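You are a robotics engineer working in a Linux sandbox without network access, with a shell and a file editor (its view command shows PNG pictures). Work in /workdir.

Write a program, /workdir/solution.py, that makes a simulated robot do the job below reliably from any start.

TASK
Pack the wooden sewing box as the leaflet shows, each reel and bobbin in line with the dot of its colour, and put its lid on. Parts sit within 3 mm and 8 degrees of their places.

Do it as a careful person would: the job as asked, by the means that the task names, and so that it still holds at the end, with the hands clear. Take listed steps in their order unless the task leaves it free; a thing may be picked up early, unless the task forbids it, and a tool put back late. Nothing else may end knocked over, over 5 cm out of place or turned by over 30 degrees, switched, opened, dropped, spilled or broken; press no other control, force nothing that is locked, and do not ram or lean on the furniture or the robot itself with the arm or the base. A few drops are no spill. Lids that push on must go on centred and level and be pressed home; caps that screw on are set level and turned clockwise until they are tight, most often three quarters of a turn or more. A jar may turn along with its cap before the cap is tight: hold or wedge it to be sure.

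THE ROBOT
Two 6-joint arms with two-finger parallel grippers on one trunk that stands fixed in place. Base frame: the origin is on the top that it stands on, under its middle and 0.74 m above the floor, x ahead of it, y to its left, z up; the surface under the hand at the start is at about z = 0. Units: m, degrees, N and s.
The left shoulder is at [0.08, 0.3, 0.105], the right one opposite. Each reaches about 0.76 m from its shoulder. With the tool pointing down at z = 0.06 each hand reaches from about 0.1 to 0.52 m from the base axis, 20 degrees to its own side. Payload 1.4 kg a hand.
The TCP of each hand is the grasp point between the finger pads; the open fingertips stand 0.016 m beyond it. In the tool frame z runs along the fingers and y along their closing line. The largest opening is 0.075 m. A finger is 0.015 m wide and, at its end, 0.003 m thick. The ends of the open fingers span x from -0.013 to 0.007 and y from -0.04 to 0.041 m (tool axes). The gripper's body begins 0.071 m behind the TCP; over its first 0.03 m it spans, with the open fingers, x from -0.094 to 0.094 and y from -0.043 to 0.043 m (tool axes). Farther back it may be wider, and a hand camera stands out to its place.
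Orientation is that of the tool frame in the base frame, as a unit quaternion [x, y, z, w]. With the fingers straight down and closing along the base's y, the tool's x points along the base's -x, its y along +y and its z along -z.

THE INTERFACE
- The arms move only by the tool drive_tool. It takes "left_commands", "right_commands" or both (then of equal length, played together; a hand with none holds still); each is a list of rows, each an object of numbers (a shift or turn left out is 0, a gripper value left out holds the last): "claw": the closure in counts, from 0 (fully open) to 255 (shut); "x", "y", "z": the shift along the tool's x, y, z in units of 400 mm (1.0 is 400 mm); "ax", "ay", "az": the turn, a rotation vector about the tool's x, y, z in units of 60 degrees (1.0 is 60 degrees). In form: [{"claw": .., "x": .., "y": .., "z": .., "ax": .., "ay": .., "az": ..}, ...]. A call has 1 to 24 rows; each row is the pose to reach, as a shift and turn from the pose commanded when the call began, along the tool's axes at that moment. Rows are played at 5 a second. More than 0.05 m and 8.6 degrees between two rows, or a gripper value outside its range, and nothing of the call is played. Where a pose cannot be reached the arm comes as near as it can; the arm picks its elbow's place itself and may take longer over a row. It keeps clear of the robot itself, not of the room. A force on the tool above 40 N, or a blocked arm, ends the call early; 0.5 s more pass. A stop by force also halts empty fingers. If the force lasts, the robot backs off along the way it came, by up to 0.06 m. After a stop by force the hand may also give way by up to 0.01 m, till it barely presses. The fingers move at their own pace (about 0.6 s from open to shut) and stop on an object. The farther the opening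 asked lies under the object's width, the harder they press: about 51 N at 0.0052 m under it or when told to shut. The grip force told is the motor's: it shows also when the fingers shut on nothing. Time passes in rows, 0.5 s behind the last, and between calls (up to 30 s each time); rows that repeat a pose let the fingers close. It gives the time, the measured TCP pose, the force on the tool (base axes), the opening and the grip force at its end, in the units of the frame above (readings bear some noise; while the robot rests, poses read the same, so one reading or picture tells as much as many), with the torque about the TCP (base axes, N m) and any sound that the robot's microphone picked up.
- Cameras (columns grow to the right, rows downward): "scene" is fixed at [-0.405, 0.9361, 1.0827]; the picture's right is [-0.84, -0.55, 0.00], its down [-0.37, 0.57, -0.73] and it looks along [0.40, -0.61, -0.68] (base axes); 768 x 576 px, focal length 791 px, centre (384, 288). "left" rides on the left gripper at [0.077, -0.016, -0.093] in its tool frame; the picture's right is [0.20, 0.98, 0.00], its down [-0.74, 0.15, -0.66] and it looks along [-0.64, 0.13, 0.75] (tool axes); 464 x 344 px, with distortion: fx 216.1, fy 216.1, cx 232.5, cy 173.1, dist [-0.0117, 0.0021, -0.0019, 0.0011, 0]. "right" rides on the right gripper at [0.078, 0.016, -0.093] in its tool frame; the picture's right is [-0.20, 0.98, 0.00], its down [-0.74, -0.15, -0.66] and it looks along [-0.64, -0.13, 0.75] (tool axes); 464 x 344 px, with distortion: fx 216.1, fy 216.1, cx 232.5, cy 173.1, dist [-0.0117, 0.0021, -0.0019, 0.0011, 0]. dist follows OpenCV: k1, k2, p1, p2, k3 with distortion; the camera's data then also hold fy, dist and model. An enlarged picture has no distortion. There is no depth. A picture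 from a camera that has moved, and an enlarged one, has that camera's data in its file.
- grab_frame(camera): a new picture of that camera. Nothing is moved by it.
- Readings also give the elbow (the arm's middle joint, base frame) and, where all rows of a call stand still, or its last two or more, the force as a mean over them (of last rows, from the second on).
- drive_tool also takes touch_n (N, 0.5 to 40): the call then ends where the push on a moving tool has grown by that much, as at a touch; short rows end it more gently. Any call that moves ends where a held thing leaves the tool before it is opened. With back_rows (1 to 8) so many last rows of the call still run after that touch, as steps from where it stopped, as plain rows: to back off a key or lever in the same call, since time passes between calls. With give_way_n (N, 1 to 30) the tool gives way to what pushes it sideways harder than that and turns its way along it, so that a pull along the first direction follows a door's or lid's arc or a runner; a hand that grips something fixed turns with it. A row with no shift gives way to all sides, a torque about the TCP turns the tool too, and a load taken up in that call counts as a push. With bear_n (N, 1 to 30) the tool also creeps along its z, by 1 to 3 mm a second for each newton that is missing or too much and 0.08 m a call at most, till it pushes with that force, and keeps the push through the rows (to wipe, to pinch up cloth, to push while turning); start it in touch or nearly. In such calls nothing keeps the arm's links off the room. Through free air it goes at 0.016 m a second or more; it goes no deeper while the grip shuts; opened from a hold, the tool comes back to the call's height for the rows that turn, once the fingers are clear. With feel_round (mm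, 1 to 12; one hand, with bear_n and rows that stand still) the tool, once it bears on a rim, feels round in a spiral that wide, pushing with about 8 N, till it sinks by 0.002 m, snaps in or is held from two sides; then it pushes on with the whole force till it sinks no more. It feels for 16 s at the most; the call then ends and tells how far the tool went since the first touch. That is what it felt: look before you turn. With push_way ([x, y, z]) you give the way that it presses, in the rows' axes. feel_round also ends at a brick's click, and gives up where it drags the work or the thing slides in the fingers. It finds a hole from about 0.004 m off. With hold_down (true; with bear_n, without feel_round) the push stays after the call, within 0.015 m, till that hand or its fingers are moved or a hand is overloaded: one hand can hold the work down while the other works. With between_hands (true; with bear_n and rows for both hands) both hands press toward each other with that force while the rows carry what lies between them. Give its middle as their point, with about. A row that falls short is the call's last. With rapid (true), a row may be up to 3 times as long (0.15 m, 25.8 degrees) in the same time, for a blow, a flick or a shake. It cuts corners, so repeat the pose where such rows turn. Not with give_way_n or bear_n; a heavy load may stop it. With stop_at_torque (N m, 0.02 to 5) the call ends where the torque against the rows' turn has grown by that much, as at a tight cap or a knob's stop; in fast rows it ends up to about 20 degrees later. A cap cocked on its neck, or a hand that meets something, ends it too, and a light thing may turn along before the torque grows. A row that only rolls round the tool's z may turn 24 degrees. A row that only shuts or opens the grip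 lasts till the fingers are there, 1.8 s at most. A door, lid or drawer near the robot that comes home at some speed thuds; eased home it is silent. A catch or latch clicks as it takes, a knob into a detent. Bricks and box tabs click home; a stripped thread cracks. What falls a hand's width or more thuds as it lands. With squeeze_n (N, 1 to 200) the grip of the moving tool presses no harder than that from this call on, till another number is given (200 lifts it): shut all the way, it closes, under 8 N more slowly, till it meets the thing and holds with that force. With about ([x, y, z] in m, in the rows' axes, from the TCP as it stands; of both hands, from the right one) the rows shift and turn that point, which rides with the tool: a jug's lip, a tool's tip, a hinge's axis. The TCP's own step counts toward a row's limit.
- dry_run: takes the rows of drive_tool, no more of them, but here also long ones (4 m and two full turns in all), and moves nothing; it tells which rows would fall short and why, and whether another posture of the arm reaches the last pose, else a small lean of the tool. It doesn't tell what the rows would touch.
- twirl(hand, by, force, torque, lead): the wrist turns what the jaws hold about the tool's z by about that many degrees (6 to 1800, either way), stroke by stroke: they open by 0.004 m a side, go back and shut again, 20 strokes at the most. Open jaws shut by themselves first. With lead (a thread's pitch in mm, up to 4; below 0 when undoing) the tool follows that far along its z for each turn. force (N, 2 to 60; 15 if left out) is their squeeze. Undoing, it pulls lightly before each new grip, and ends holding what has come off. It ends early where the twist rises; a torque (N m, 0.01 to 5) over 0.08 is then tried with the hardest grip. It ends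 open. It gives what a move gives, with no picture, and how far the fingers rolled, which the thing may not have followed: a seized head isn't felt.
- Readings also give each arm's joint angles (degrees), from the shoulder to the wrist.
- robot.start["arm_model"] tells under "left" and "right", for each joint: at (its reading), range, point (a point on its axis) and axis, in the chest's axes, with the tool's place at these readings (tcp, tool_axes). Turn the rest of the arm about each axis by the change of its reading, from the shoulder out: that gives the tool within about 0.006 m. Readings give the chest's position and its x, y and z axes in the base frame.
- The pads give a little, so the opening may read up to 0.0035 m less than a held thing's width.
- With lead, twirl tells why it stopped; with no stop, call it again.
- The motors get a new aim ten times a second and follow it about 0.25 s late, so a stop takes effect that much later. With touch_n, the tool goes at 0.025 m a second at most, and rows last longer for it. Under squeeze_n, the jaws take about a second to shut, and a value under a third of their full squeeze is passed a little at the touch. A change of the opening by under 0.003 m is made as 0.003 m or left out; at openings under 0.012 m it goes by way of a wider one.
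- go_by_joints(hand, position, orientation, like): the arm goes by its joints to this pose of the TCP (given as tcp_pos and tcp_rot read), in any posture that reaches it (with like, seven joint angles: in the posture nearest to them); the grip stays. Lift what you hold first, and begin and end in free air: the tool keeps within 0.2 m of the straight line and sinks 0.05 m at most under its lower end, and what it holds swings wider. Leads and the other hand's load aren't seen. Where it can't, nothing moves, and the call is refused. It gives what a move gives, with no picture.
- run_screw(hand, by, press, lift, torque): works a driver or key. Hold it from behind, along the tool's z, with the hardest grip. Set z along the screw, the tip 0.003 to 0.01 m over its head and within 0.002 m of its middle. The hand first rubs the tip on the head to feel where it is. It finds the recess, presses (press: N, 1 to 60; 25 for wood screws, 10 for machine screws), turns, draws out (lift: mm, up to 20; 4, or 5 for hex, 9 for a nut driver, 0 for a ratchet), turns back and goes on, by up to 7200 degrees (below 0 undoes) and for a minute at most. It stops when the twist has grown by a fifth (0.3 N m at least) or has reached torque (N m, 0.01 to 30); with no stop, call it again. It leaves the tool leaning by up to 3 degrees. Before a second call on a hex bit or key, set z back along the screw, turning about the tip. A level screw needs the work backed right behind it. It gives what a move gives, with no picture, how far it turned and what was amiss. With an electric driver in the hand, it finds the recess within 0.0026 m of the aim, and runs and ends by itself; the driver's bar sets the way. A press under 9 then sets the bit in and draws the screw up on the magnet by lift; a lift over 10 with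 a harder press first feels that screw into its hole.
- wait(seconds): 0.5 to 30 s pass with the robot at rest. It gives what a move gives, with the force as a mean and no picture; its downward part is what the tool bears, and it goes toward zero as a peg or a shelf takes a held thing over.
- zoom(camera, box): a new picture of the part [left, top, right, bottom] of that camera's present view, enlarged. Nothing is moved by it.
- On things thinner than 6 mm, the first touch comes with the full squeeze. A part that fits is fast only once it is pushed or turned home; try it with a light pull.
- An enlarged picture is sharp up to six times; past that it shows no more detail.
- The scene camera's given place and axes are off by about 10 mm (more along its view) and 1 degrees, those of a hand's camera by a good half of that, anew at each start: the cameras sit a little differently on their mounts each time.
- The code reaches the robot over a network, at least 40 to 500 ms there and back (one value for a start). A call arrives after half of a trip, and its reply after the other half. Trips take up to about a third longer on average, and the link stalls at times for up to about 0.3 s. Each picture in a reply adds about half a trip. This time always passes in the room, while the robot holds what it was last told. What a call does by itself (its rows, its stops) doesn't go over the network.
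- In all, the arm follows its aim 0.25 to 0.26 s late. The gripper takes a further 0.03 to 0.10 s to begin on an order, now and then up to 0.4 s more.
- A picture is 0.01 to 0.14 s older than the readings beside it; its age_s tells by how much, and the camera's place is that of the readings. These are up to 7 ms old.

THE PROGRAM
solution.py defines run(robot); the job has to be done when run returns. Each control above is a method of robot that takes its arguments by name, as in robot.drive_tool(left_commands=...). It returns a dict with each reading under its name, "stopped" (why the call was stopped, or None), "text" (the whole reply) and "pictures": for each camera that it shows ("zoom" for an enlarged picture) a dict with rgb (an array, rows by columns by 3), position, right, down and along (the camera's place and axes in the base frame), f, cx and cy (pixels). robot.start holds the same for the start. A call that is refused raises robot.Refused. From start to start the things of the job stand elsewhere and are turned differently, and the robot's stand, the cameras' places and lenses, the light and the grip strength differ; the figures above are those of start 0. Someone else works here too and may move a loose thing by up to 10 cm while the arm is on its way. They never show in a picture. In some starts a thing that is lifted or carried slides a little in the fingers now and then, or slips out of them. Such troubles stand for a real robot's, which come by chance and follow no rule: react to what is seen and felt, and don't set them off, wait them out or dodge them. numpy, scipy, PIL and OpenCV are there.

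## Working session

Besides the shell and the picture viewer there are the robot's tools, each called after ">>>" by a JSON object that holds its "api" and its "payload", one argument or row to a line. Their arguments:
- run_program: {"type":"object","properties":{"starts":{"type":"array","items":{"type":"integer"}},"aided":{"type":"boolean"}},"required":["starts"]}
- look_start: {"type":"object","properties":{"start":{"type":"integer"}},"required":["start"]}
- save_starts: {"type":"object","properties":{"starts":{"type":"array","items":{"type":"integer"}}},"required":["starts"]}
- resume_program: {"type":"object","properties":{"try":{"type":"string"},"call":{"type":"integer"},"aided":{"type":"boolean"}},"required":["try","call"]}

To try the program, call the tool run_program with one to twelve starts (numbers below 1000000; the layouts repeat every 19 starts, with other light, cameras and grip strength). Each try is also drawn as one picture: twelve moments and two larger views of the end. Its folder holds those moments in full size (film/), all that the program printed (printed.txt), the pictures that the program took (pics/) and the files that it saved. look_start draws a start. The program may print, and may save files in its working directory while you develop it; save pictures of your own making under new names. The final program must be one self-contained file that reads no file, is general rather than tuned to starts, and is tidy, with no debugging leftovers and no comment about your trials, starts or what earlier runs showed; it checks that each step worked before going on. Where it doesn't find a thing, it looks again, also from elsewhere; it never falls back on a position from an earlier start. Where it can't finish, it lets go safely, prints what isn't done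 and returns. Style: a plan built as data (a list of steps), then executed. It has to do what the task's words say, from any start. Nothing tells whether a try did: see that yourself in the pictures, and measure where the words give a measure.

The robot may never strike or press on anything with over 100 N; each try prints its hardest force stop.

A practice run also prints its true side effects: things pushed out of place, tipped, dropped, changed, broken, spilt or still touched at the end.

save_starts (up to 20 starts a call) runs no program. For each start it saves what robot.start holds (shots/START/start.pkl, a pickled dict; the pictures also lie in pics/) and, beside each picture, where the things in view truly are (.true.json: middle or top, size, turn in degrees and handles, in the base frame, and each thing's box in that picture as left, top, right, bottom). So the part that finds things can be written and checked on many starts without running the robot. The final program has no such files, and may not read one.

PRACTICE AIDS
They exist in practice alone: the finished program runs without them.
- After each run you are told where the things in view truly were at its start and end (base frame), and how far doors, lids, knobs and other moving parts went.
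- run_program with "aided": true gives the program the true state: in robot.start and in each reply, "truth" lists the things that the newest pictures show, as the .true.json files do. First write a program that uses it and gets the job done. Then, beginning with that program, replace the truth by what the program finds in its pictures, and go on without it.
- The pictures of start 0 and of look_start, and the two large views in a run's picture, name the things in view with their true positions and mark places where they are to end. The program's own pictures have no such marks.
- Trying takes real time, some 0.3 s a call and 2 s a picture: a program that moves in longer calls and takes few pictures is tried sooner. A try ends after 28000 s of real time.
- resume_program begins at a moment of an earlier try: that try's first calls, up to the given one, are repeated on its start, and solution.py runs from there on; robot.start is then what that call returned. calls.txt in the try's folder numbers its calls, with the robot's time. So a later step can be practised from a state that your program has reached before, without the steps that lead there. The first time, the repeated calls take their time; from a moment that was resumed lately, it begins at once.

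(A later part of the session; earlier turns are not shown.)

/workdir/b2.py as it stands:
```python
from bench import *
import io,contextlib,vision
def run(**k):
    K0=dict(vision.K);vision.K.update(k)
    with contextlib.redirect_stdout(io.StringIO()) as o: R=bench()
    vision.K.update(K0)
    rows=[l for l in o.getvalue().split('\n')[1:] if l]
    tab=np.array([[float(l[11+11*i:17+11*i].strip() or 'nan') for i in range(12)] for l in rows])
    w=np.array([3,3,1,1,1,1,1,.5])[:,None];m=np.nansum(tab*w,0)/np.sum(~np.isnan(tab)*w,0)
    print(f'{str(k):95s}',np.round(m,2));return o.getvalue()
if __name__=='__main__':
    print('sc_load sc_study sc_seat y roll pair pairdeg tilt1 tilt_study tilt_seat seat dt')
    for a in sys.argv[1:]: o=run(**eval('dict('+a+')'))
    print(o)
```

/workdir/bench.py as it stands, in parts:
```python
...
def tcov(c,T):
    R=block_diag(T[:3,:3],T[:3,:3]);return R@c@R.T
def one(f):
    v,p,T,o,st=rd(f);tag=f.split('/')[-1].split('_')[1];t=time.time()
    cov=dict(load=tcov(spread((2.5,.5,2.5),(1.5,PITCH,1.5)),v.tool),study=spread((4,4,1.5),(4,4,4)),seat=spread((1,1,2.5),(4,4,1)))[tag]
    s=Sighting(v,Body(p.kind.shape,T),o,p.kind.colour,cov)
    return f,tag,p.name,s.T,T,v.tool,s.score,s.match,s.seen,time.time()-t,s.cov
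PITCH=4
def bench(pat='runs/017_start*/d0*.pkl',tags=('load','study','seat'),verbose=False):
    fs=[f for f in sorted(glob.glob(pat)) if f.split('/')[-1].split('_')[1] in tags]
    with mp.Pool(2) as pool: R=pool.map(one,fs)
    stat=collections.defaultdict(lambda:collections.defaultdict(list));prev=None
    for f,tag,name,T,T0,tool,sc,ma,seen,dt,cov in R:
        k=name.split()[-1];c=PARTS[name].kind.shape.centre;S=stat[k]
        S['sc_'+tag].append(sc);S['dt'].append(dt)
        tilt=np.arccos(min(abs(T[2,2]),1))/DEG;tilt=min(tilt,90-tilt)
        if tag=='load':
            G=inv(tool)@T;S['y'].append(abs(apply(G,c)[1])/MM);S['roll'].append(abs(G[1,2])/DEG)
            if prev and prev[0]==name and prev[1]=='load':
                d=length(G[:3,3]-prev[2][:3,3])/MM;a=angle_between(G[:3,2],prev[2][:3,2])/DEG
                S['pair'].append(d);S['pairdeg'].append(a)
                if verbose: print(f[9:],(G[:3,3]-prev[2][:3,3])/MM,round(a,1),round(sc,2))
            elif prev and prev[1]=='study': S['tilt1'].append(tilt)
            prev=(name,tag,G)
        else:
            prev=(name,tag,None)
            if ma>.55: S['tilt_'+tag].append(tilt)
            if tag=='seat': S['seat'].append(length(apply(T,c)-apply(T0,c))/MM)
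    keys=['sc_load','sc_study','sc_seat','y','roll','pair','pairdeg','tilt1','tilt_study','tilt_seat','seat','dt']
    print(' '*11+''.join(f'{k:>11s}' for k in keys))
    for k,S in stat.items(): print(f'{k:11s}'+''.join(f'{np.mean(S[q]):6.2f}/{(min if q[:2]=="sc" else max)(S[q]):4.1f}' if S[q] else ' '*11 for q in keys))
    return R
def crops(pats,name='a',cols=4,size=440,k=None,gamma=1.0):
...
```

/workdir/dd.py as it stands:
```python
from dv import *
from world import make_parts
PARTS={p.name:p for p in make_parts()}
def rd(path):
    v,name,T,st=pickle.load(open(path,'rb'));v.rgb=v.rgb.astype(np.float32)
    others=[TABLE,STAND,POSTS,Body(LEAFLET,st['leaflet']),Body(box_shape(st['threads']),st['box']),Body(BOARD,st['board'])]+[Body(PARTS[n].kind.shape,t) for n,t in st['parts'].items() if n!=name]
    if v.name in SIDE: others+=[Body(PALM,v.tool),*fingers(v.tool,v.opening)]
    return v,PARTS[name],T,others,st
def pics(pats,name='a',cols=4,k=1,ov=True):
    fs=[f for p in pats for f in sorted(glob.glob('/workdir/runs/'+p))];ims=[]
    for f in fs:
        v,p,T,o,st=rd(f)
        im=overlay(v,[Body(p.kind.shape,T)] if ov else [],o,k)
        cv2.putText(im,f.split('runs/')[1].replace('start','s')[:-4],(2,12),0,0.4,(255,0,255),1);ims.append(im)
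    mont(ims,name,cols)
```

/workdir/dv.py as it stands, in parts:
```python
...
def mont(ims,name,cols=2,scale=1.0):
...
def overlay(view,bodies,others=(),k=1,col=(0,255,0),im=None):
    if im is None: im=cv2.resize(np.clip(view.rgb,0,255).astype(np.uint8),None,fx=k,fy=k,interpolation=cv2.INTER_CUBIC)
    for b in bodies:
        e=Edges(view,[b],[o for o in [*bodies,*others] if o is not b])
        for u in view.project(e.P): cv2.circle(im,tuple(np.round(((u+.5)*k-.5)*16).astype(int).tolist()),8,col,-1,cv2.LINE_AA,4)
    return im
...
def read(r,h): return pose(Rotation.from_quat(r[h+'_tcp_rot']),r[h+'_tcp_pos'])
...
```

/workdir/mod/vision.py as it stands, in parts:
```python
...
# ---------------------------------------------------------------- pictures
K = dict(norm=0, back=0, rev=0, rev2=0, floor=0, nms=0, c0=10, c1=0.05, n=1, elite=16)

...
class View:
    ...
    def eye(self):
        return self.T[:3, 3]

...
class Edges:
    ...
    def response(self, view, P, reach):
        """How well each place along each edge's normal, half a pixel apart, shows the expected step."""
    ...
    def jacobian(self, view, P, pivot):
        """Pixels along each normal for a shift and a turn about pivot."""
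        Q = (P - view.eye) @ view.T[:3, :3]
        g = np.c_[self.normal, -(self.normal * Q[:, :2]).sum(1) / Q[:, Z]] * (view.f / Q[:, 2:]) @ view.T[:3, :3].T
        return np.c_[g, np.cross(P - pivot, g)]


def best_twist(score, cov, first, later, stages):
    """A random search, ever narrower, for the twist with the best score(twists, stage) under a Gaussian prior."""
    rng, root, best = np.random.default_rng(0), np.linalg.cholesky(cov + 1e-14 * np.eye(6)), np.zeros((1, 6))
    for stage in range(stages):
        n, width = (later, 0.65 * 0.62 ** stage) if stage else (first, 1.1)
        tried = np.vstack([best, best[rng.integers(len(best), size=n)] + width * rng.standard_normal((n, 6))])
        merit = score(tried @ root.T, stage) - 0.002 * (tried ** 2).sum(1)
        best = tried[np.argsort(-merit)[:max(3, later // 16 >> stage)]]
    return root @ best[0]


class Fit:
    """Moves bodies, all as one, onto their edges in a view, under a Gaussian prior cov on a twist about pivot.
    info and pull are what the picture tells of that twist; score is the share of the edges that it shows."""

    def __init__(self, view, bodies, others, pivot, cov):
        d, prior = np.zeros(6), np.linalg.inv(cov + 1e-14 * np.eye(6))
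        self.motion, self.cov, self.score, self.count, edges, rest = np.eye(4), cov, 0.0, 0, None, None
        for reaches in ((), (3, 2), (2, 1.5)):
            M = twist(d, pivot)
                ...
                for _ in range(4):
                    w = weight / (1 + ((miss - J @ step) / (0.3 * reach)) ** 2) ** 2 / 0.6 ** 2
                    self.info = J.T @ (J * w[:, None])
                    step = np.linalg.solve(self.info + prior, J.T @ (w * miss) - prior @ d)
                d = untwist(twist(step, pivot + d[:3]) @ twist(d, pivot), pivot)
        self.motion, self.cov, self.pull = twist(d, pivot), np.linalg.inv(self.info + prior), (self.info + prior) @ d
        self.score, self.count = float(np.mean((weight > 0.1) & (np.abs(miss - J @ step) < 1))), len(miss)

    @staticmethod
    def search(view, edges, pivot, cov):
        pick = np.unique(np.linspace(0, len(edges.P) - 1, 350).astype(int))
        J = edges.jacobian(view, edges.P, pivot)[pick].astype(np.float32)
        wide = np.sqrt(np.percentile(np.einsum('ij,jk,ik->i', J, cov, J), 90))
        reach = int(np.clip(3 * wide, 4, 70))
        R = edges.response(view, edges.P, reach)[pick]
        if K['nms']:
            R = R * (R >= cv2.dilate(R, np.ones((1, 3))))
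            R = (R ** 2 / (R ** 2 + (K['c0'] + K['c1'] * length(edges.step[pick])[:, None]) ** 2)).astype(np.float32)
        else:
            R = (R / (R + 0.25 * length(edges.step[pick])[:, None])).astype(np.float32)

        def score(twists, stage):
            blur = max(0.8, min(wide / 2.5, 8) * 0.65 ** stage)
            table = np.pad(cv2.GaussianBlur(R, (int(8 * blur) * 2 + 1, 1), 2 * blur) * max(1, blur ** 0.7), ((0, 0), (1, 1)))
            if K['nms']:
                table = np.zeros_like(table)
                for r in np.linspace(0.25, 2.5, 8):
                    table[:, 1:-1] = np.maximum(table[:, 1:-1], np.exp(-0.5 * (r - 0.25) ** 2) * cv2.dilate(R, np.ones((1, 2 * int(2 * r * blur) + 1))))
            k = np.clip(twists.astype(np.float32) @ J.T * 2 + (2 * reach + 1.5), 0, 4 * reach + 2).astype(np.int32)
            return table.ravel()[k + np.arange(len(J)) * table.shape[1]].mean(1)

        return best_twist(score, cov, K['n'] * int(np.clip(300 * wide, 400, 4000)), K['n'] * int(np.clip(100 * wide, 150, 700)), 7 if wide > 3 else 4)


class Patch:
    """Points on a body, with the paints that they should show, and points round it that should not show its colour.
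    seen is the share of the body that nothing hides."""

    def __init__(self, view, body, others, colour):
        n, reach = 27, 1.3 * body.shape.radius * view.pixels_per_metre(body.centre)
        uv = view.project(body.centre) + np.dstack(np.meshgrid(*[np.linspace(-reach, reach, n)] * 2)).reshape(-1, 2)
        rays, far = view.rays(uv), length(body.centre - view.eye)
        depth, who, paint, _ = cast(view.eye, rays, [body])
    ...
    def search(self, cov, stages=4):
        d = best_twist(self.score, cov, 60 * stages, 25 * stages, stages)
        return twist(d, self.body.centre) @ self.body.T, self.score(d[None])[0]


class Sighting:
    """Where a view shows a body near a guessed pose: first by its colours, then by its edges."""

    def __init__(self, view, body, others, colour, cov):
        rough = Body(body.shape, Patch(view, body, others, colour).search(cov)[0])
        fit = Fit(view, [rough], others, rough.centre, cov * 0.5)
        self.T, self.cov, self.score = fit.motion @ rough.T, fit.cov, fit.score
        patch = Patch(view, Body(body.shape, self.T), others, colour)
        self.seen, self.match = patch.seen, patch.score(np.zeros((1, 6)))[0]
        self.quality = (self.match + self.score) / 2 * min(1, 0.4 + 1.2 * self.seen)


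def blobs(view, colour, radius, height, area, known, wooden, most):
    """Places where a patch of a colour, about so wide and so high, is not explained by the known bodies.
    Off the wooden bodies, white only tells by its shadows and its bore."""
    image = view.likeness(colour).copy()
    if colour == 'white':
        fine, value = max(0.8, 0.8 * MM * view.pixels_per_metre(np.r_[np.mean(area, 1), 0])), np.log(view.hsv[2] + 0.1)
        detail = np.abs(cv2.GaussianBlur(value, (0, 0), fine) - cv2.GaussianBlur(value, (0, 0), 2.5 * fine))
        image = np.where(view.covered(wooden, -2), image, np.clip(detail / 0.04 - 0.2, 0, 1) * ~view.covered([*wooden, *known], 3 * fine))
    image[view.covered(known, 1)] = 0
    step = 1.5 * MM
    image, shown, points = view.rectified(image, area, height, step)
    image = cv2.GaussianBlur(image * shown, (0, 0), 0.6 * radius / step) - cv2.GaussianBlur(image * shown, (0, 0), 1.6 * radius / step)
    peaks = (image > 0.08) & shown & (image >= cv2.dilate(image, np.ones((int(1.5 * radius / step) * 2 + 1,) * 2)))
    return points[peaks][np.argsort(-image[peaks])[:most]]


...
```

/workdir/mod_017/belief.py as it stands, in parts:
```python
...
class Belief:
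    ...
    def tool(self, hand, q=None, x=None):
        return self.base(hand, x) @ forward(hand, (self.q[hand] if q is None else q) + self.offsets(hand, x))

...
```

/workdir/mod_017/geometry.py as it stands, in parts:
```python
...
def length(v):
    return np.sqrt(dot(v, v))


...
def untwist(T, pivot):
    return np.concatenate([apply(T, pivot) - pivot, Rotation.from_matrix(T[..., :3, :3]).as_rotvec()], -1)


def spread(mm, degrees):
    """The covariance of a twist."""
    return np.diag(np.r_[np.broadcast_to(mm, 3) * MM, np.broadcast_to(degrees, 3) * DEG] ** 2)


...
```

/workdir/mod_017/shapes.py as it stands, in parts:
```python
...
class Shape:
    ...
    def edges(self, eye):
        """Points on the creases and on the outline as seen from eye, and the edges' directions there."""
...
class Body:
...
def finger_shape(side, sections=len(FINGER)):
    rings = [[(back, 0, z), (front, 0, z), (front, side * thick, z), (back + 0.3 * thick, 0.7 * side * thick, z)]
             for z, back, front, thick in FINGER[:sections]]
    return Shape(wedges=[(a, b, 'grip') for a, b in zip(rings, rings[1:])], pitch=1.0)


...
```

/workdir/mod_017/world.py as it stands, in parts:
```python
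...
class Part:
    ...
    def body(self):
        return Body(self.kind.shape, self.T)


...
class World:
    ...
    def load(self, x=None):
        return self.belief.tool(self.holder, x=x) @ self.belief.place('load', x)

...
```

```bash
cd /workdir && export OMP_NUM_THREADS=1 && python - <<'EOF'
from bench import *
import vision
vision.K.update(nms=1,rev=.85,floor=.4,norm=40)
np.set_printoptions(precision=1)
bench(tags=('load','study'),verbose=True)
crops(['017_start[35]/*load_pincushion*','017_start[235]/*load_needle*','017_start5/*load_chalk*'],gamma=.7)
EOF
```

```text
start1/d0085_load_red_reel.pkl [ 0.4  0.1 -0.7] 0.2 0.71
start1/d0115_load_black_reel.pkl [-0.8  0.1  0.4] 0.3 0.67
start1/d0144_load_red_bobbin.pkl [ 0.  -0.  -0.1] 0.7 0.69
start1/d0174_load_white_bobbin.pkl [ 0.1 -0.1 -0.2] 0.4 0.61
start2/d0066_load_red_reel.pkl [-0.8  0.2  0.5] 0.6 0.71
start2/d0091_load_white_reel.pkl [ 0.1  0.1 -0.1] 0.3 0.65
start2/d0124_load_black_reel.pkl [ 0.1 -0.  -0.6] 0.7 0.8
start2/d0153_load_red_bobbin.pkl [ 1.5 -0.4 -1.6] 2.0 0.68
start2/d0186_load_black_bobbin.pkl [-0.8  0.2  1. ] 0.6 0.68
start2/d0218_load_tape_measure.pkl [-0.1  0.1  0. ] 0.4 0.84
start2/d0244_load_pincushion.pkl [-2.1  0.7 -0.6] 5.7 0.85
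start2/d0295_load_thimble.pkl [ 0.3 -0.1 -0.5] 0.4 0.71
start2/d0325_load_chalk.pkl [ 1.  -0.2  1. ] 2.0 0.82
start2/d0351_load_needle_tube.pkl [ 0.8  0.1 -0.6] 0.4 0.71
start3/d0072_load_red_reel.pkl [ 0.2 -0.  -0.5] 0.2 0.71
start3/d0129_load_white_reel.pkl [ 0.3 -0.1 -0.3] 0.2 0.72
start3/d0154_load_black_reel.pkl [ 1.8 -0.4 -1. ] 0.8 0.54
start3/d0183_load_red_bobbin.pkl [-1.7  0.8  1.7] 4.9 0.61
start3/d0248_load_black_bobbin.pkl [-0.9  0.1  1.1] 0.7 0.63
start3/d0292_load_tape_measure.pkl [ 0.1  0.1 -0.6] 0.5 0.82
start3/d0316_load_pincushion.pkl [ 0.2 -0.1 -0.5] 0.3 0.54
start3/d0354_load_chalk.pkl [-0.4  0.1  0.1] 1.8 0.88
start3/d0379_load_needle_tube.pkl [ 0.7 -0.2 -0.9] 0.4 0.6
start5/d0093_load_red_reel.pkl [-0.9 -0.2 -0.4] 1.3 0.64
start5/d0125_load_white_reel.pkl [-2.4  1.4  5. ] 0.3 0.41
start5/d0176_load_black_reel.pkl [ 1.6 -0.7 -1.3] 0.8 0.68
start5/d0223_load_white_bobbin.pkl [ 0.3  0.  -0.4] 0.4 0.68
start5/d0269_load_black_bobbin.pkl [-0.9  0.4  1.1] 2.0 0.59
start5/d0303_load_pincushion.pkl [-0.3 -0.1 -0.2] 2.5 0.54
start5/d0326_load_thimble.pkl [ 0.3 -0.1 -0.3] 0.3 0.61
start5/d0356_load_chalk.pkl [-3.2 -2.2  0.1] 2.0 0.52
start5/d0390_load_needle_tube.pkl [ 3.4  0.5 -5.8] 6.1 0.48
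start5/d0423_load_divider.pkl [-1.   0.1  1.2] 0.9 0.71
               sc_load   sc_study    sc_seat          y       roll       pair    pairdeg      tilt1 tilt_study  tilt_seat       seat         dt
reel         0.67/ 0.4  0.70/ 0.1             0.30/ 1.6  0.35/ 1.4  1.40/ 5.7  0.51/ 1.3  0.82/ 2.3  0.65/ 1.7                        0.12/ 0.2
bobbin       0.64/ 0.5  0.51/ 0.0             0.35/ 1.2  0.65/ 3.4  1.24/ 2.5  1.46/ 4.9  1.26/ 4.2  0.62/ 1.8                        0.07/ 0.1
measure      0.83/ 0.8  0.81/ 0.8             0.14/ 0.2  0.42/ 0.6  0.39/ 0.6  0.45/ 0.5  0.67/ 0.7  0.40/ 0.5                        0.08/ 0.1
pincushion   0.63/ 0.5  0.60/ 0.5             0.14/ 0.2  0.30/ 0.6  1.09/ 2.3  2.87/ 5.7  1.31/ 3.1  2.14/ 5.1                        0.08/ 0.1
thimble      0.63/ 0.6  0.72/ 0.6             0.05/ 0.1  0.33/ 0.6  0.52/ 0.6  0.35/ 0.4  0.55/ 1.1  1.30/ 3.0                        0.07/ 0.1
chalk        0.73/ 0.5  0.84/ 0.8             0.52/ 1.5  0.69/ 2.3  1.90/ 3.9  1.93/ 2.0  3.67/ 8.8  1.71/ 2.2                        0.06/ 0.1
tube         0.66/ 0.4  0.78/ 0.8             0.06/ 0.2  0.28/ 1.1  2.95/ 6.8  2.27/ 6.1  5.10/12.8  0.47/ 0.7                        0.08/ 0.1
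divider      0.60/ 0.5  0.60/ 0.1             0.44/ 0.5  0.60/ 0.9  1.62/ 1.6  0.92/ 0.9  0.99/ 1.0  1.50/ 1.5                        0.08/ 0.1
```

View /workdir/v/a.png

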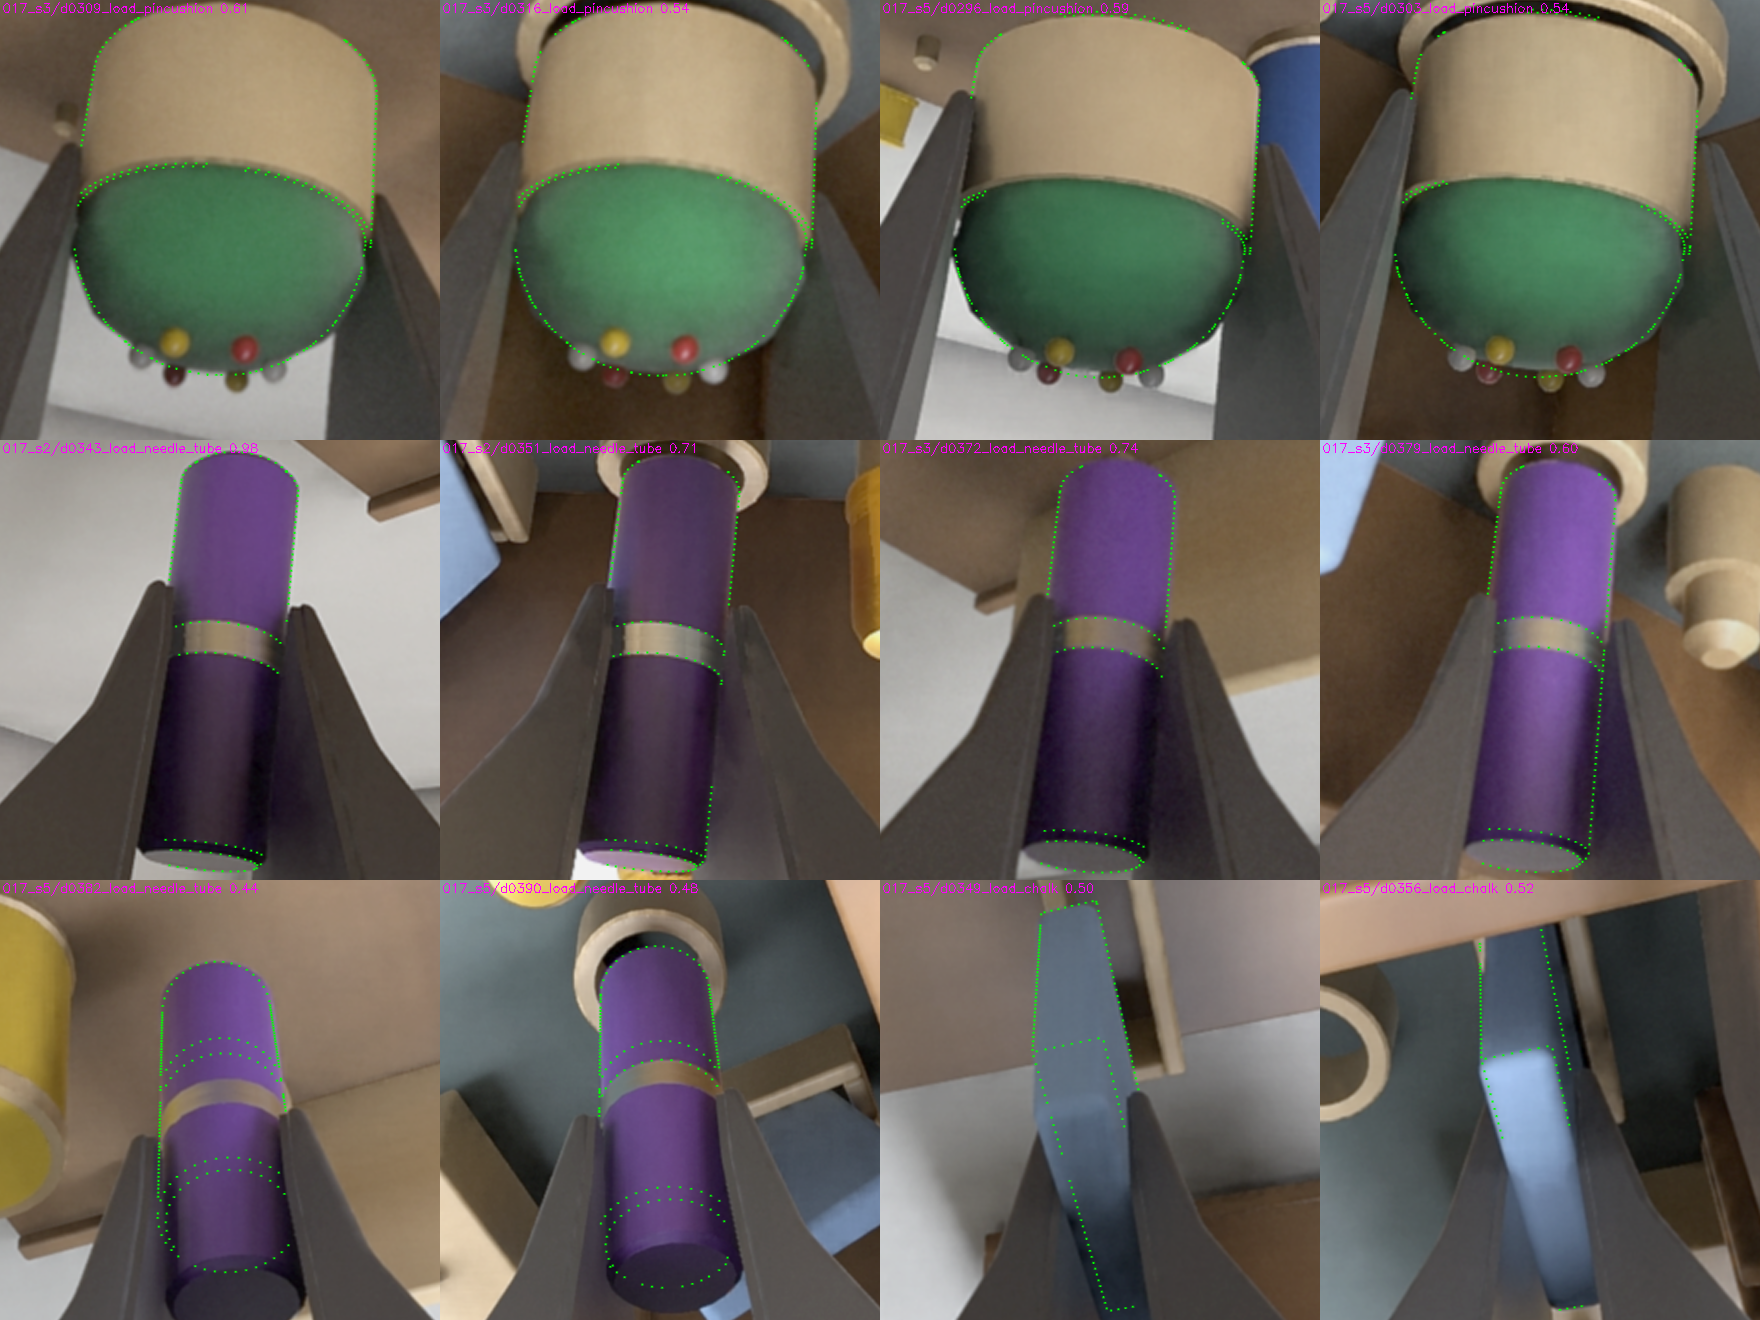

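```bash
cd /workdir && export OMP_NUM_THREADS=1 && python - <<'EOF'
from bench import *
import vision
vision.K.update(nms=1,rev=.85,floor=.4,norm=40)
np.set_printoptions(precision=1)
ims=[]
for f in sorted(glob.glob('runs/017_start*/*load*.pkl')):
    v,p,T,o,st=rd(f)
    F=o[-2:];rest=o[:-2]+[Body(p.kind.shape,T)]
    out=[]
    for b in F:
        fit=Fit(v,[Body(finger_shape(1 if b is F[1] else -1,4),b.T)],[x for x in rest]+[x for x in F if x is not b],v.tool[:3,3],tcov(spread((1,1.5,1),.3),v.tool))
        d=untwist(inv(v.tool)@fit.motion@v.tool,np.zeros(3));out+=[d[:3]/MM,round(fit.score,2)]
    if v.name=='right' or 'start5' in f: print(f[9:-4].ljust(36),v.name,round(v.opening*1000,1),*out)
    if ('start5' in f and any(k in f for k in ('0382','0349','0125','0176'))) or ('start3' in f and v.name=='right'):
        ims.append(overlay(v,F,rest,1.3))
mont(ims,'a',3)
EOF
```

```text
start1/d0055_load_red_reel           right 28.0 [-0.2 -0.2 -0.1] 0.83 [0.2 1.  0.1] 0.55
start2/d0268_load_thimble            right 16.6 [ 1.2 -0.8  0.5] 0.63 [0.4 1.2 0.3] 0.59
start3/d0100_load_white_reel         right 28.8 [-2.3 -0.4 -1.4] 0.78 [-0.3  2.3 -0.2] 0.62
start3/d0208_load_white_bobbin       right 19.6 [-1.1  0.6 -0.8] 0.66 [1.1 2.2 0.7] 0.48
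start5/d0062_load_red_reel           left 29.2 [ 2.3 -0.2  1.4] 0.46 [0.5 0.4 0.4] 0.63
start5/d0083_load_red_reel           left 28.6 [ 0.8 -1.   0.4] 0.46 [0.8 0.4 0.5] 0.74
start5/d0093_load_red_reel           left 28.6 [-0.  -1.1  0. ] 0.35 [1.1 0.3 0.7] 0.67
start5/d0118_load_white_reel         left 29.2 [ 0.7 -0.9  0.4] 0.65 [0.3 0.8 0.2] 0.78
start5/d0125_load_white_reel         left 29.2 [ 1.1 -0.2  0.8] 0.57 [0.3 0.8 0.1] 0.82
start5/d0147_load_black_reel         right 28.9 [-0.1 -0.6  0.1] 0.87 [ 0.   0.6 -0.1] 0.63
start5/d0167_load_black_reel         left 28.6 [ 0.5 -1.   0.4] 0.53 [0.1 0.9 0.1] 0.79
start5/d0176_load_black_reel         left 28.6 [ 0.3 -1.3  0.2] 0.49 [0.5 0.8 0.3] 0.73
start5/d0216_load_white_bobbin       right 19.4 [ 0.4 -0.3  0.3] 0.54 [1.7 0.2 0.9] 0.47
start5/d0223_load_white_bobbin       right 19.4 [ 0.3 -0.3  0.2] 0.5 [0.8 0.3 0.5] 0.43
start5/d0260_load_black_bobbin       left 19.7 [ 0.6 -1.3  0.5] 0.43 [0.9 0.3 0.6] 0.51
start5/d0269_load_black_bobbin       left 19.7 [ 0.5 -1.4  0.4] 0.39 [0.8 0.4 0.8] 0.6
start5/d0296_load_pincushion         left 38.6 [ 2.9 -0.   1.7] 0.61 [0.1 0.8 0.1] 0.9
start5/d0303_load_pincushion         left 38.6 [2.3 0.  1.5] 0.72 [0.9 0.6 0.4] 0.78
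start5/d0319_load_thimble            left 16.2 [-0.  -1.5  0.2] 0.55 [0.7 0.4 0.3] 0.58
start5/d0326_load_thimble            left 16.2 [ 2.  -0.5  1.4] 0.32 [0.6 0.4 0.4] 0.76
start5/d0349_load_chalk              right 7.3 [ 0.1 -0.7  0. ] 0.8 [ 0.1  0.8 -0. ] 0.58
start5/d0356_load_chalk              right 7.3 [-0.3 -0.6 -0.1] 0.75 [1.2 0.6 0.7] 0.52
start5/d0382_load_needle_tube        right 14.9 [ 0.1 -0.4  0.1] 0.71 [1.8 0.1 1. ] 0.39
start5/d0390_load_needle_tube        right 14.9 [ 0.2 -0.3  0.1] 0.55 [ 1.2 -0.   0.7] 0.37
start5/d0416_load_divider            right 4.3 [-0.1 -0.9 -0.2] 0.75 [ 0.2  0.7 -0.1] 0.9
start5/d0423_load_divider            right 4.3 [-0.1 -0.9 -0.2] 0.71 [-0.1  0.6 -0.1] 0.88
```

View /workdir/v/a.png

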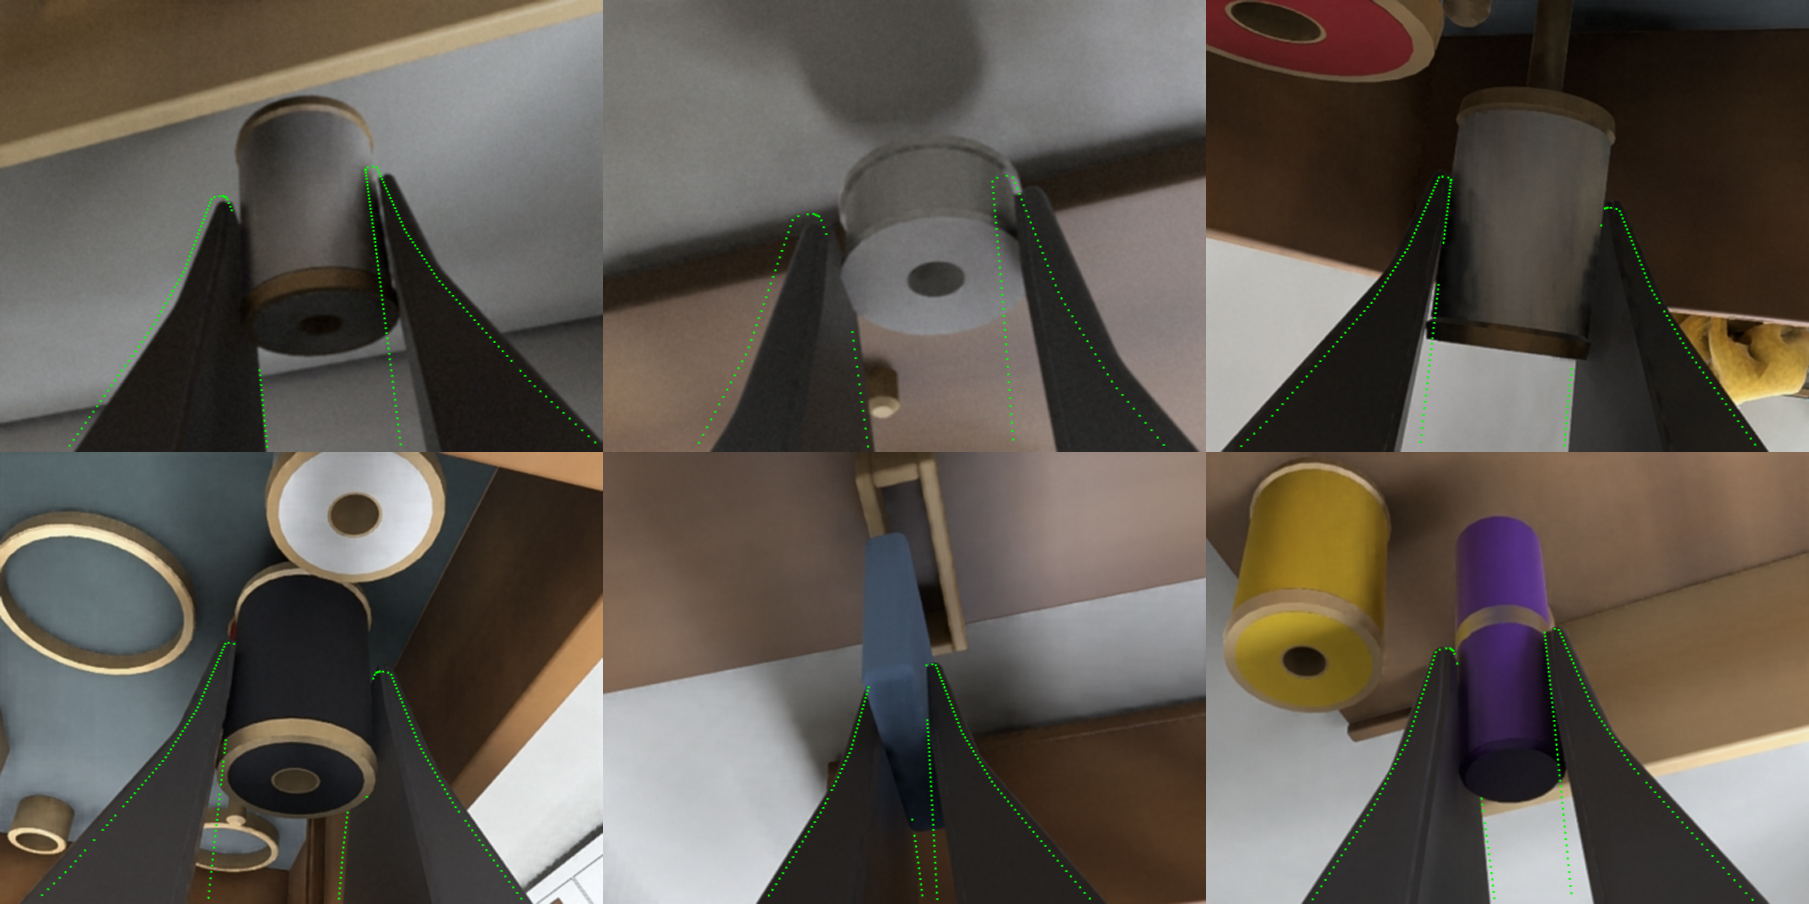

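```bash
cd /workdir && export OMP_NUM_THREADS=1 && ls runs/017_start3/pics | head -24 | tr '\n' ' '; head -14 runs/017_start3/calls.txt | cut -c1-150; python - <<'EOF'
from dv import *
ims=[]
for s in (3,5,2,1):
    fs=sorted(glob.glob(f'runs/017_start{s}/pics/*zoom*.png'))[:2]
    ims+=[np.array(Image.open(f).convert('RGB')) for f in fs]
mont(ims,'a',4)
EOF
```

```text
000_left.json 000_left.png 000_right.json 000_right.png 000_scene.json 000_scene.png 008_zoom.json 008_zoom.png 009_zoom.json 009_zoom.png 010_scene.json 010_scene.png 013_zoom.json 013_zoom.png 014_zoom.json 014_zoom.png 015_zoom.json 015_zoom.png 019_zoom.json 019_zoom.png 025_left.json 025_left.png 031_left.json 031_left.png 1 2.1 s drive_tool
2 4.0 s drive_tool
3 4.3 s dry_run
4 7.5 s drive_tool
5 7.8 s dry_run
6 10.2 s drive_tool
7 10.3 s zoom
8 10.5 s zoom
9 10.6 s grab_frame
10 11.1 s dry_run
11 12.4 s drive_tool
12 12.5 s zoom
13 13.2 s zoom
14 14.0 s zoom
```

View /workdir/v/a.png

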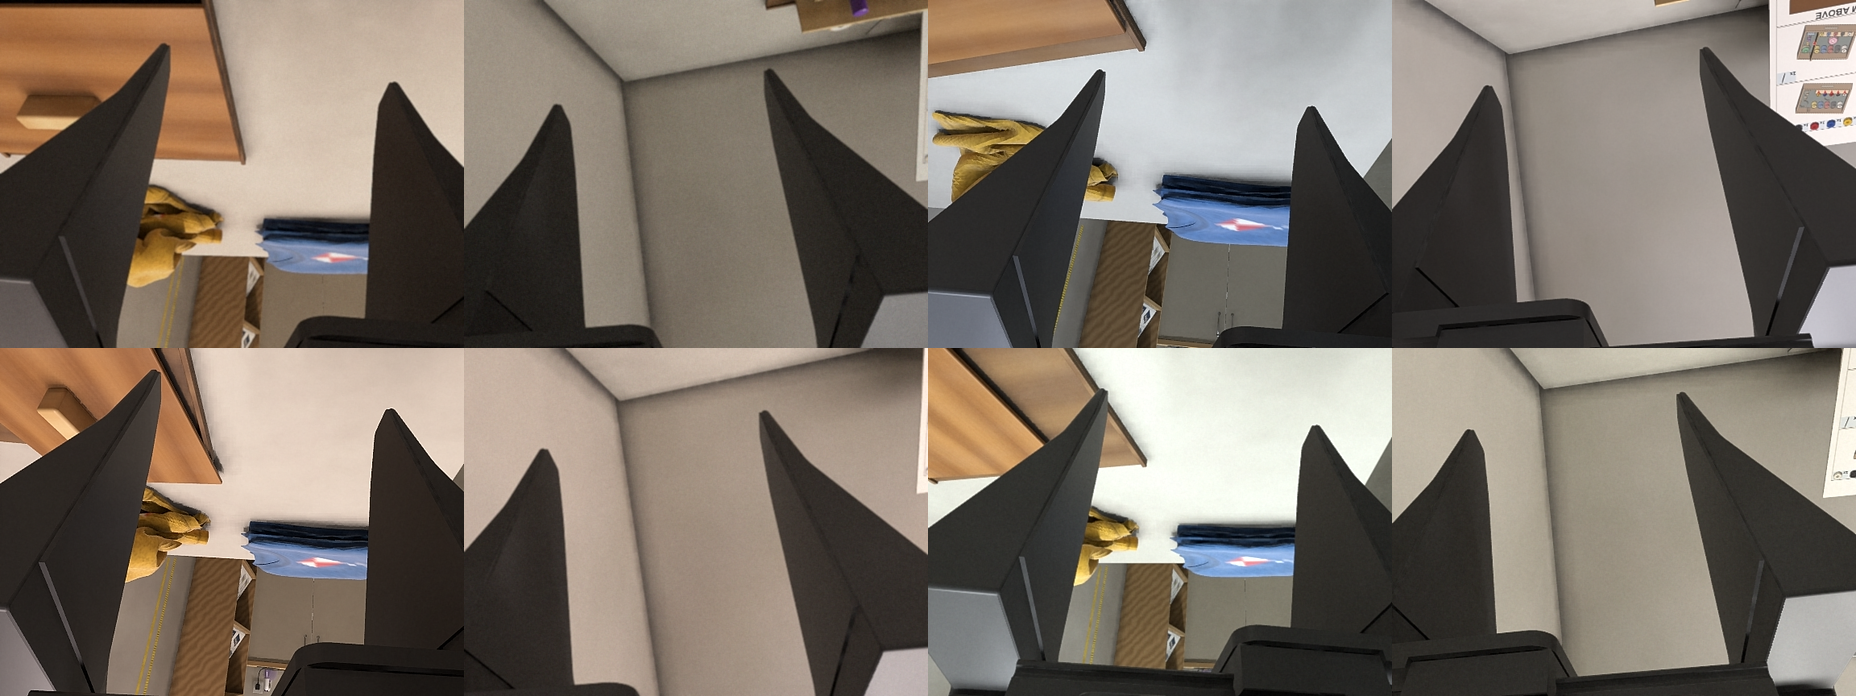

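```bash
cd /workdir && export OMP_NUM_THREADS=1 && python - <<'EOF'
s=open('/workdir/mod/vision.py').read()
a=s.index("def best_twist(");b=s.index("class Fit:")
s=s[:a]+'''def best_twist(score, cov, steps, first, later):
    """A random search for the twist with the best score(twists, stage) under a Gaussian prior; steps are the covariances of its stages."""
    rng, prior, best = np.random.default_rng(0), inv(cov + 1e-14 * np.eye(6)), np.zeros((1, 6))
    for stage, step in enumerate([1.2 * cov, *steps]):
        n = later if stage else first
        tried = np.vstack([best, best[rng.integers(len(best), size=n)] + rng.standard_normal((n, 6)) @ np.linalg.cholesky(step + 1e-14 * np.eye(6)).T])
        merit = score(tried, stage) - K['pen'] * dot(tried @ prior, tried)
        best = tried[np.argsort(-merit)[:max(3, int(later / K['elite'] * 0.02 ** (stage / len(steps))))]]
    return best[0]


'''+s[b:]
a=s.index("    @staticmethod\n    def search(");b=s.index("class Patch:")
s=s[:a]+'''    @staticmethod
    def search(view, edges, pivot, cov):
        pick = np.unique(np.linspace(0, len(edges.P) - 1, K['pts']).astype(int))
        J = edges.jacobian(view, edges.P, pivot)[pick]
        wide = np.sqrt(np.percentile(dot(J @ cov, J), 90))
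        reach = int(np.clip(3 * wide, 4, 70))
        R = edges.response(view, edges.P, reach)[pick]
        R = R * (R >= cv2.dilate(R, np.ones((1, 3))))
        R = (R ** 2 / (R ** 2 + (K['c0'] + K['c1'] * length(edges.step[pick])[:, None]) ** 2)).astype(np.float32)
        blurs = np.geomspace(np.clip(wide / 2.5, 1, 8), 0.8, int(np.clip(3 + wide, 4, K['stages'])))

        def score(twists, stage):
            table = np.max([np.exp(-0.5 * r * r) * cv2.dilate(R, np.ones((1, 2 * int(2 * (r + 0.25) * blurs[stage]) + 1))) for r in np.arange(0, 2.4, 0.4)], 0)
            table = np.pad(table, ((0, 0), (1, 1)))
            k = np.clip(twists.astype(np.float32) @ (2 * J.T).astype(np.float32) + (2 * reach + 1.5), 0, 4 * reach + 2).astype(np.int32)
            return table.ravel()[k + np.arange(len(J)) * table.shape[1]].mean(1)

        steps = [inv(3 * inv(cov + 1e-14 * np.eye(6)) + J.T @ J / len(J) / (K['a'] * blur) ** 2) for blur in blurs[1:]]
        return best_twist(score, cov, steps, K['n'] * int(np.clip(300 * wide, 400, 4000)), K['n'] * int(np.clip(100 * wide, 150, 700)))


'''+s[b:]
s=s.replace("d = best_twist(self.score, cov, 60 * stages, 25 * stages, stages)","d = best_twist(self.score, cov, [cov * 0.16 * 0.38 ** k for k in range(stages - 1)], 60 * stages, 25 * stages)")
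a=s.index("class Sighting:");b=s.index("def blobs(")
s=s[:a]+'''class Sighting:
    """Where a view shows a body near a guessed pose: by its edges and, if they are in doubt, by its colours first."""

    def __init__(self, view, body, others, colour, cov):
        self.quality, T = -1.0, body.T
        for attempt in range(3):
            start = Body(body.shape, Patch(view, body, others, colour).search(cov)[0] if attempt == 1 else T)
            fit = Fit(view, [start], others, start.centre, cov * (1, 0.5, 0.25)[attempt])
            found = Body(body.shape, fit.motion @ start.T)
            patch = Patch(view, found, others, colour)
            match = patch.score(np.zeros((1, 6)))[0]
            quality = (match + fit.score) / 2 * min(1, 0.4 + 1.2 * patch.seen)
            if attempt == 0 or fit.score + 0.3 * match > self.score + 0.3 * self.match + 0.02:
                self.T = T = found.T
                self.cov, self.score, self.match, self.seen, self.quality = fit.cov, fit.score, match, patch.seen, quality
            if self.score > K['good']:
                break


'''+s[b:]
s=s.replace("K = dict(norm=0, back=0, rev=0, rev2=0, floor=0, nms=0, c0=10, c1=0.05, n=1, elite=16)","K = dict(norm=40, back=0, rev=.85, rev2=0, floor=.4, c0=10, c1=0.05, n=1, elite=10, pen=.002, pts=350, stages=10, a=.7, good=.8)")
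open('/workdir/mod/vision.py','w').write(s)
EOF
python b2.py "" "a=1.2" "a=.4" "pen=.005" "pen=.01" "norm=0" "floor=.6" "floor=.25" "rev2=.7" "c0=20" "c0=5,c1=.02" "n=3,stages=16" ""
```

```text
sc_load sc_study sc_seat y roll pair pairdeg tilt1 tilt_study tilt_seat seat dt
{}                                                                                              [0.7 0.7 0.7 0.2 0.4 1.1 1.2 0.9 0.8 2.  2.1 0.2]
{'a': 1.2}                                                                                      [0.7 0.7 0.7 0.2 0.4 1.2 1.3 0.9 0.8 2.4 2.1 0.2]
{'a': 0.4}                                                                                      [0.7 0.7 0.7 0.2 0.4 1.3 1.3 0.9 0.9 1.9 1.9 0.2]
{'pen': 0.005}                                                                                  [0.7 0.7 0.7 0.2 0.4 1.2 1.2 0.9 0.8 1.7 1.7 0.2]
{'pen': 0.01}                                                                                   [0.7 0.7 0.7 0.2 0.4 1.2 1.3 0.9 0.8 1.4 1.5 0.2]
{'norm': 0}                                                                                     [0.7 0.7 0.7 0.2 0.4 0.9 0.9 1.  0.6 1.6 1.6 0.2]
{'floor': 0.6}                                                                                  [0.7 0.7 0.7 0.2 0.4 1.2 1.3 0.9 0.8 2.3 2.1 0.2]
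{'floor': 0.25}                                                                                 [0.7 0.7 0.7 0.2 0.4 1.3 1.4 1.  0.8 1.9 1.9 0.2]
{'rev2': 0.7}                                                                                   [0.7 0.7 0.7 0.2 0.4 1.2 1.3 0.9 0.8 2.  2.1 0.2]
{'c0': 20}                                                                                      [0.7 0.7 0.7 0.2 0.4 1.2 1.6 0.9 0.8 1.8 1.9 0.2]
{'c0': 5, 'c1': 0.02}                                                                           [0.7 0.7 0.7 0.2 0.4 1.  1.3 0.9 0.7 2.2 2.1 0.2]
{'n': 3, 'stages': 16}                                                                          [0.7 0.7 0.7 0.2 0.4 1.  1.1 0.9 0.8 2.4 2.2 0.3]
{}                                                                                              [0.7 0.7 0.7 0.2 0.4 1.1 1.2 0.9 0.8 2.  2.1 0.2]
               sc_load   sc_study    sc_seat          y       roll       pair    pairdeg      tilt1 tilt_study  tilt_seat       seat         dt
reel         0.69/ 0.5  0.71/ 0.2  0.75/ 0.7  0.21/ 1.6  0.36/ 1.4  0.67/ 1.5  0.56/ 1.7  0.79/ 2.4  0.61/ 1.8  0.83/ 1.4  0.84/ 1.5  0.26/ 0.3
bobbin       0.66/ 0.5  0.64/ 0.0  0.67/ 0.3  0.36/ 1.0  0.50/ 1.7  0.89/ 1.6  0.80/ 1.9  1.13/ 3.2  0.56/ 1.6  1.16/ 3.8  1.90/ 8.9  0.16/ 0.2
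measure      0.83/ 0.8  0.81/ 0.8  0.87/ 0.9  0.13/ 0.2  0.45/ 0.7  0.39/ 0.6  0.50/ 0.6  0.70/ 0.7  0.41/ 0.5  0.31/ 0.4  0.47/ 0.7  0.09/ 0.2
pincushion   0.65/ 0.5  0.69/ 0.6  0.66/ 0.6  0.05/ 0.1  0.52/ 1.3  0.67/ 1.3  0.91/ 1.5  0.95/ 2.0  2.15/ 4.4  2.42/ 3.3  2.85/ 4.7  0.18/ 0.2
thimble      0.65/ 0.6  0.69/ 0.5  0.65/ 0.6  0.06/ 0.1  0.24/ 0.5  0.42/ 0.5  0.46/ 0.6  0.54/ 1.1  0.81/ 1.7  0.42/ 0.5  1.29/ 1.4  0.15/ 0.2
chalk        0.83/ 0.8  0.83/ 0.8  0.66/ 0.6  0.22/ 0.3  0.32/ 1.0  2.57/ 4.9  3.07/ 6.9  1.26/ 1.3  1.62/ 2.3  6.45/13.1  6.93/ 8.8  0.08/ 0.2
tube         0.76/ 0.4  0.79/ 0.7  0.45/ 0.2  0.19/ 0.4  0.58/ 1.4  2.22/ 4.8  4.00/11.1  1.09/ 1.2  0.39/ 0.5  6.94/13.7  2.83/ 4.8  0.13/ 0.2
divider      0.74/ 0.6  0.82/ 0.7  0.58/ 0.6  0.23/ 0.3  0.43/ 0.9  4.32/ 4.3  0.96/ 1.0  1.32/ 1.3  1.71/ 3.4             2.46/ 2.5  0.09/ 0.2
```

```bash
cd /workdir && export OMP_NUM_THREADS=1 && python - <<'EOF'
s=open('/workdir/bench.py').read()
s=s.replace("""t=time.time()
""","""t=time.time()
    if tag=='load':
        fs=[g for g in sorted(glob.glob(f.rsplit('/',1)[0]+'/d0*.pkl')) if '_wide_' not in g];g=fs[fs.index(f)-1]
        if '_load_' in g:
            v1,_,T1,_=pickle.load(open(g,'rb'));T=v.tool@inv(v1.tool)@T1
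""",1)
s=s.replace("if f.split('/')[-1].split('_')[1] in tags]","if f.split('/')[-1].split('_')[1] in tags and not re.search(r'017.*(seat_(chalk|divider)|[23]/d...._seat_needle|5/d...._seat_black_bob|2/d...._seat_pinc)',f)]")
open('/workdir/bench.py','w').write(s)
EOF
python b2.py "" "norm=0" "norm=0,pen=.005" "norm=100,pen=.005" "norm=0,pen=.005,floor=.6" "norm=0,pen=.005,back=.5" "norm=0,pen=.005,rev=1" "norm=0,pen=.005,rev=.6" "norm=0,pen=.005,c0=5,c1=.02" "norm=0,pen=.005,n=3,stages=16" "norm=0,pen=.005"
```

```text
sc_load sc_study sc_seat y roll pair pairdeg tilt1 tilt_study tilt_seat seat dt
{}                                                                                              [0.7 0.7 0.7 0.2 0.5 1.2 1.  0.9 0.8 0.9 1.1 0.2]
{'norm': 0}                                                                                     [0.7 0.7 0.7 0.2 0.4 0.9 0.9 1.  0.6 0.7 0.9 0.2]
{'norm': 0, 'pen': 0.005}                                                                       [0.7 0.7 0.7 0.2 0.4 0.9 1.  1.  0.6 0.7 0.9 0.2]
{'norm': 100, 'pen': 0.005}                                                                     [0.7 0.7 0.7 0.2 0.4 0.9 0.9 0.8 0.8 0.8 1.  0.2]
{'norm': 0, 'pen': 0.005, 'floor': 0.6}                                                         [0.7 0.7 0.8 0.2 0.4 0.8 1.  0.9 0.7 0.7 0.9 0.2]
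{'norm': 0, 'pen': 0.005, 'back': 0.5}                                                          [0.7 0.7 0.7 0.2 0.4 0.9 0.9 0.9 0.8 0.7 0.9 0.2]
{'norm': 0, 'pen': 0.005, 'rev': 1}                                                             [0.7 0.7 0.7 0.2 0.4 0.7 0.9 1.  0.7 0.7 0.9 0.2]
{'norm': 0, 'pen': 0.005, 'rev': 0.6}                                                           [0.7 0.7 0.7 0.2 0.4 0.9 0.9 0.9 0.7 0.9 0.9 0.2]
{'norm': 0, 'pen': 0.005, 'c0': 5, 'c1': 0.02}                                                  [0.7 0.7 0.7 0.2 0.4 1.  1.1 0.9 0.6 0.7 0.9 0.2]
{'norm': 0, 'pen': 0.005, 'n': 3, 'stages': 16}                                                 [0.7 0.7 0.7 0.2 0.4 0.8 1.1 1.  0.6 0.7 0.9 0.3]
{'norm': 0, 'pen': 0.005}                                                                       [0.7 0.7 0.7 0.2 0.4 0.9 1.  1.  0.6 0.7 0.9 0.2]
               sc_load   sc_study    sc_seat          y       roll       pair    pairdeg      tilt1 tilt_study  tilt_seat       seat         dt
reel         0.70/ 0.5  0.72/ 0.1  0.78/ 0.7  0.20/ 1.6  0.39/ 1.3  0.36/ 1.3  0.31/ 0.9  0.88/ 2.6  0.32/ 1.1  0.38/ 1.0  0.74/ 1.3  0.26/ 0.4
bobbin       0.64/ 0.5  0.61/ 0.0  0.72/ 0.6  0.29/ 1.0  0.47/ 1.5  1.14/ 2.9  1.07/ 2.5  1.24/ 3.3  0.43/ 1.7  0.65/ 1.4  0.67/ 1.4  0.17/ 0.2
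measure      0.82/ 0.8  0.79/ 0.8  0.85/ 0.8  0.17/ 0.3  0.41/ 0.5  0.26/ 0.3  0.32/ 0.4  0.55/ 0.6  0.28/ 0.4  0.12/ 0.2  0.55/ 0.7  0.11/ 0.2
pincushion   0.60/ 0.5  0.64/ 0.6  0.54/ 0.5  0.12/ 0.2  0.40/ 1.2  0.92/ 1.3  2.58/ 3.1  1.15/ 2.5  1.54/ 2.4  3.63/ 3.8  1.50/ 1.7  0.21/ 0.3
thimble      0.52/ 0.4  0.68/ 0.6  0.69/ 0.7  0.07/ 0.2  0.29/ 0.4  0.28/ 0.3  0.28/ 0.4  0.60/ 1.1  0.65/ 1.4  0.27/ 0.3  1.04/ 1.1  0.16/ 0.2
chalk        0.83/ 0.8  0.83/ 0.8             0.28/ 0.4  0.35/ 0.8  2.48/ 3.8  3.06/ 6.0  0.71/ 1.0  1.54/ 2.0                        0.07/ 0.1
tube         0.76/ 0.7  0.73/ 0.6  0.72/ 0.7  0.08/ 0.2  0.32/ 0.9  0.62/ 0.7  0.29/ 0.5  1.10/ 1.3  0.36/ 0.4  0.13/ 0.1  1.50/ 1.5  0.14/ 0.2
divider      0.72/ 0.6  0.77/ 0.5             0.04/ 0.1  0.34/ 0.7  2.48/ 2.5  0.94/ 0.9  1.28/ 1.3  1.55/ 3.4                        0.12/ 0.2
```

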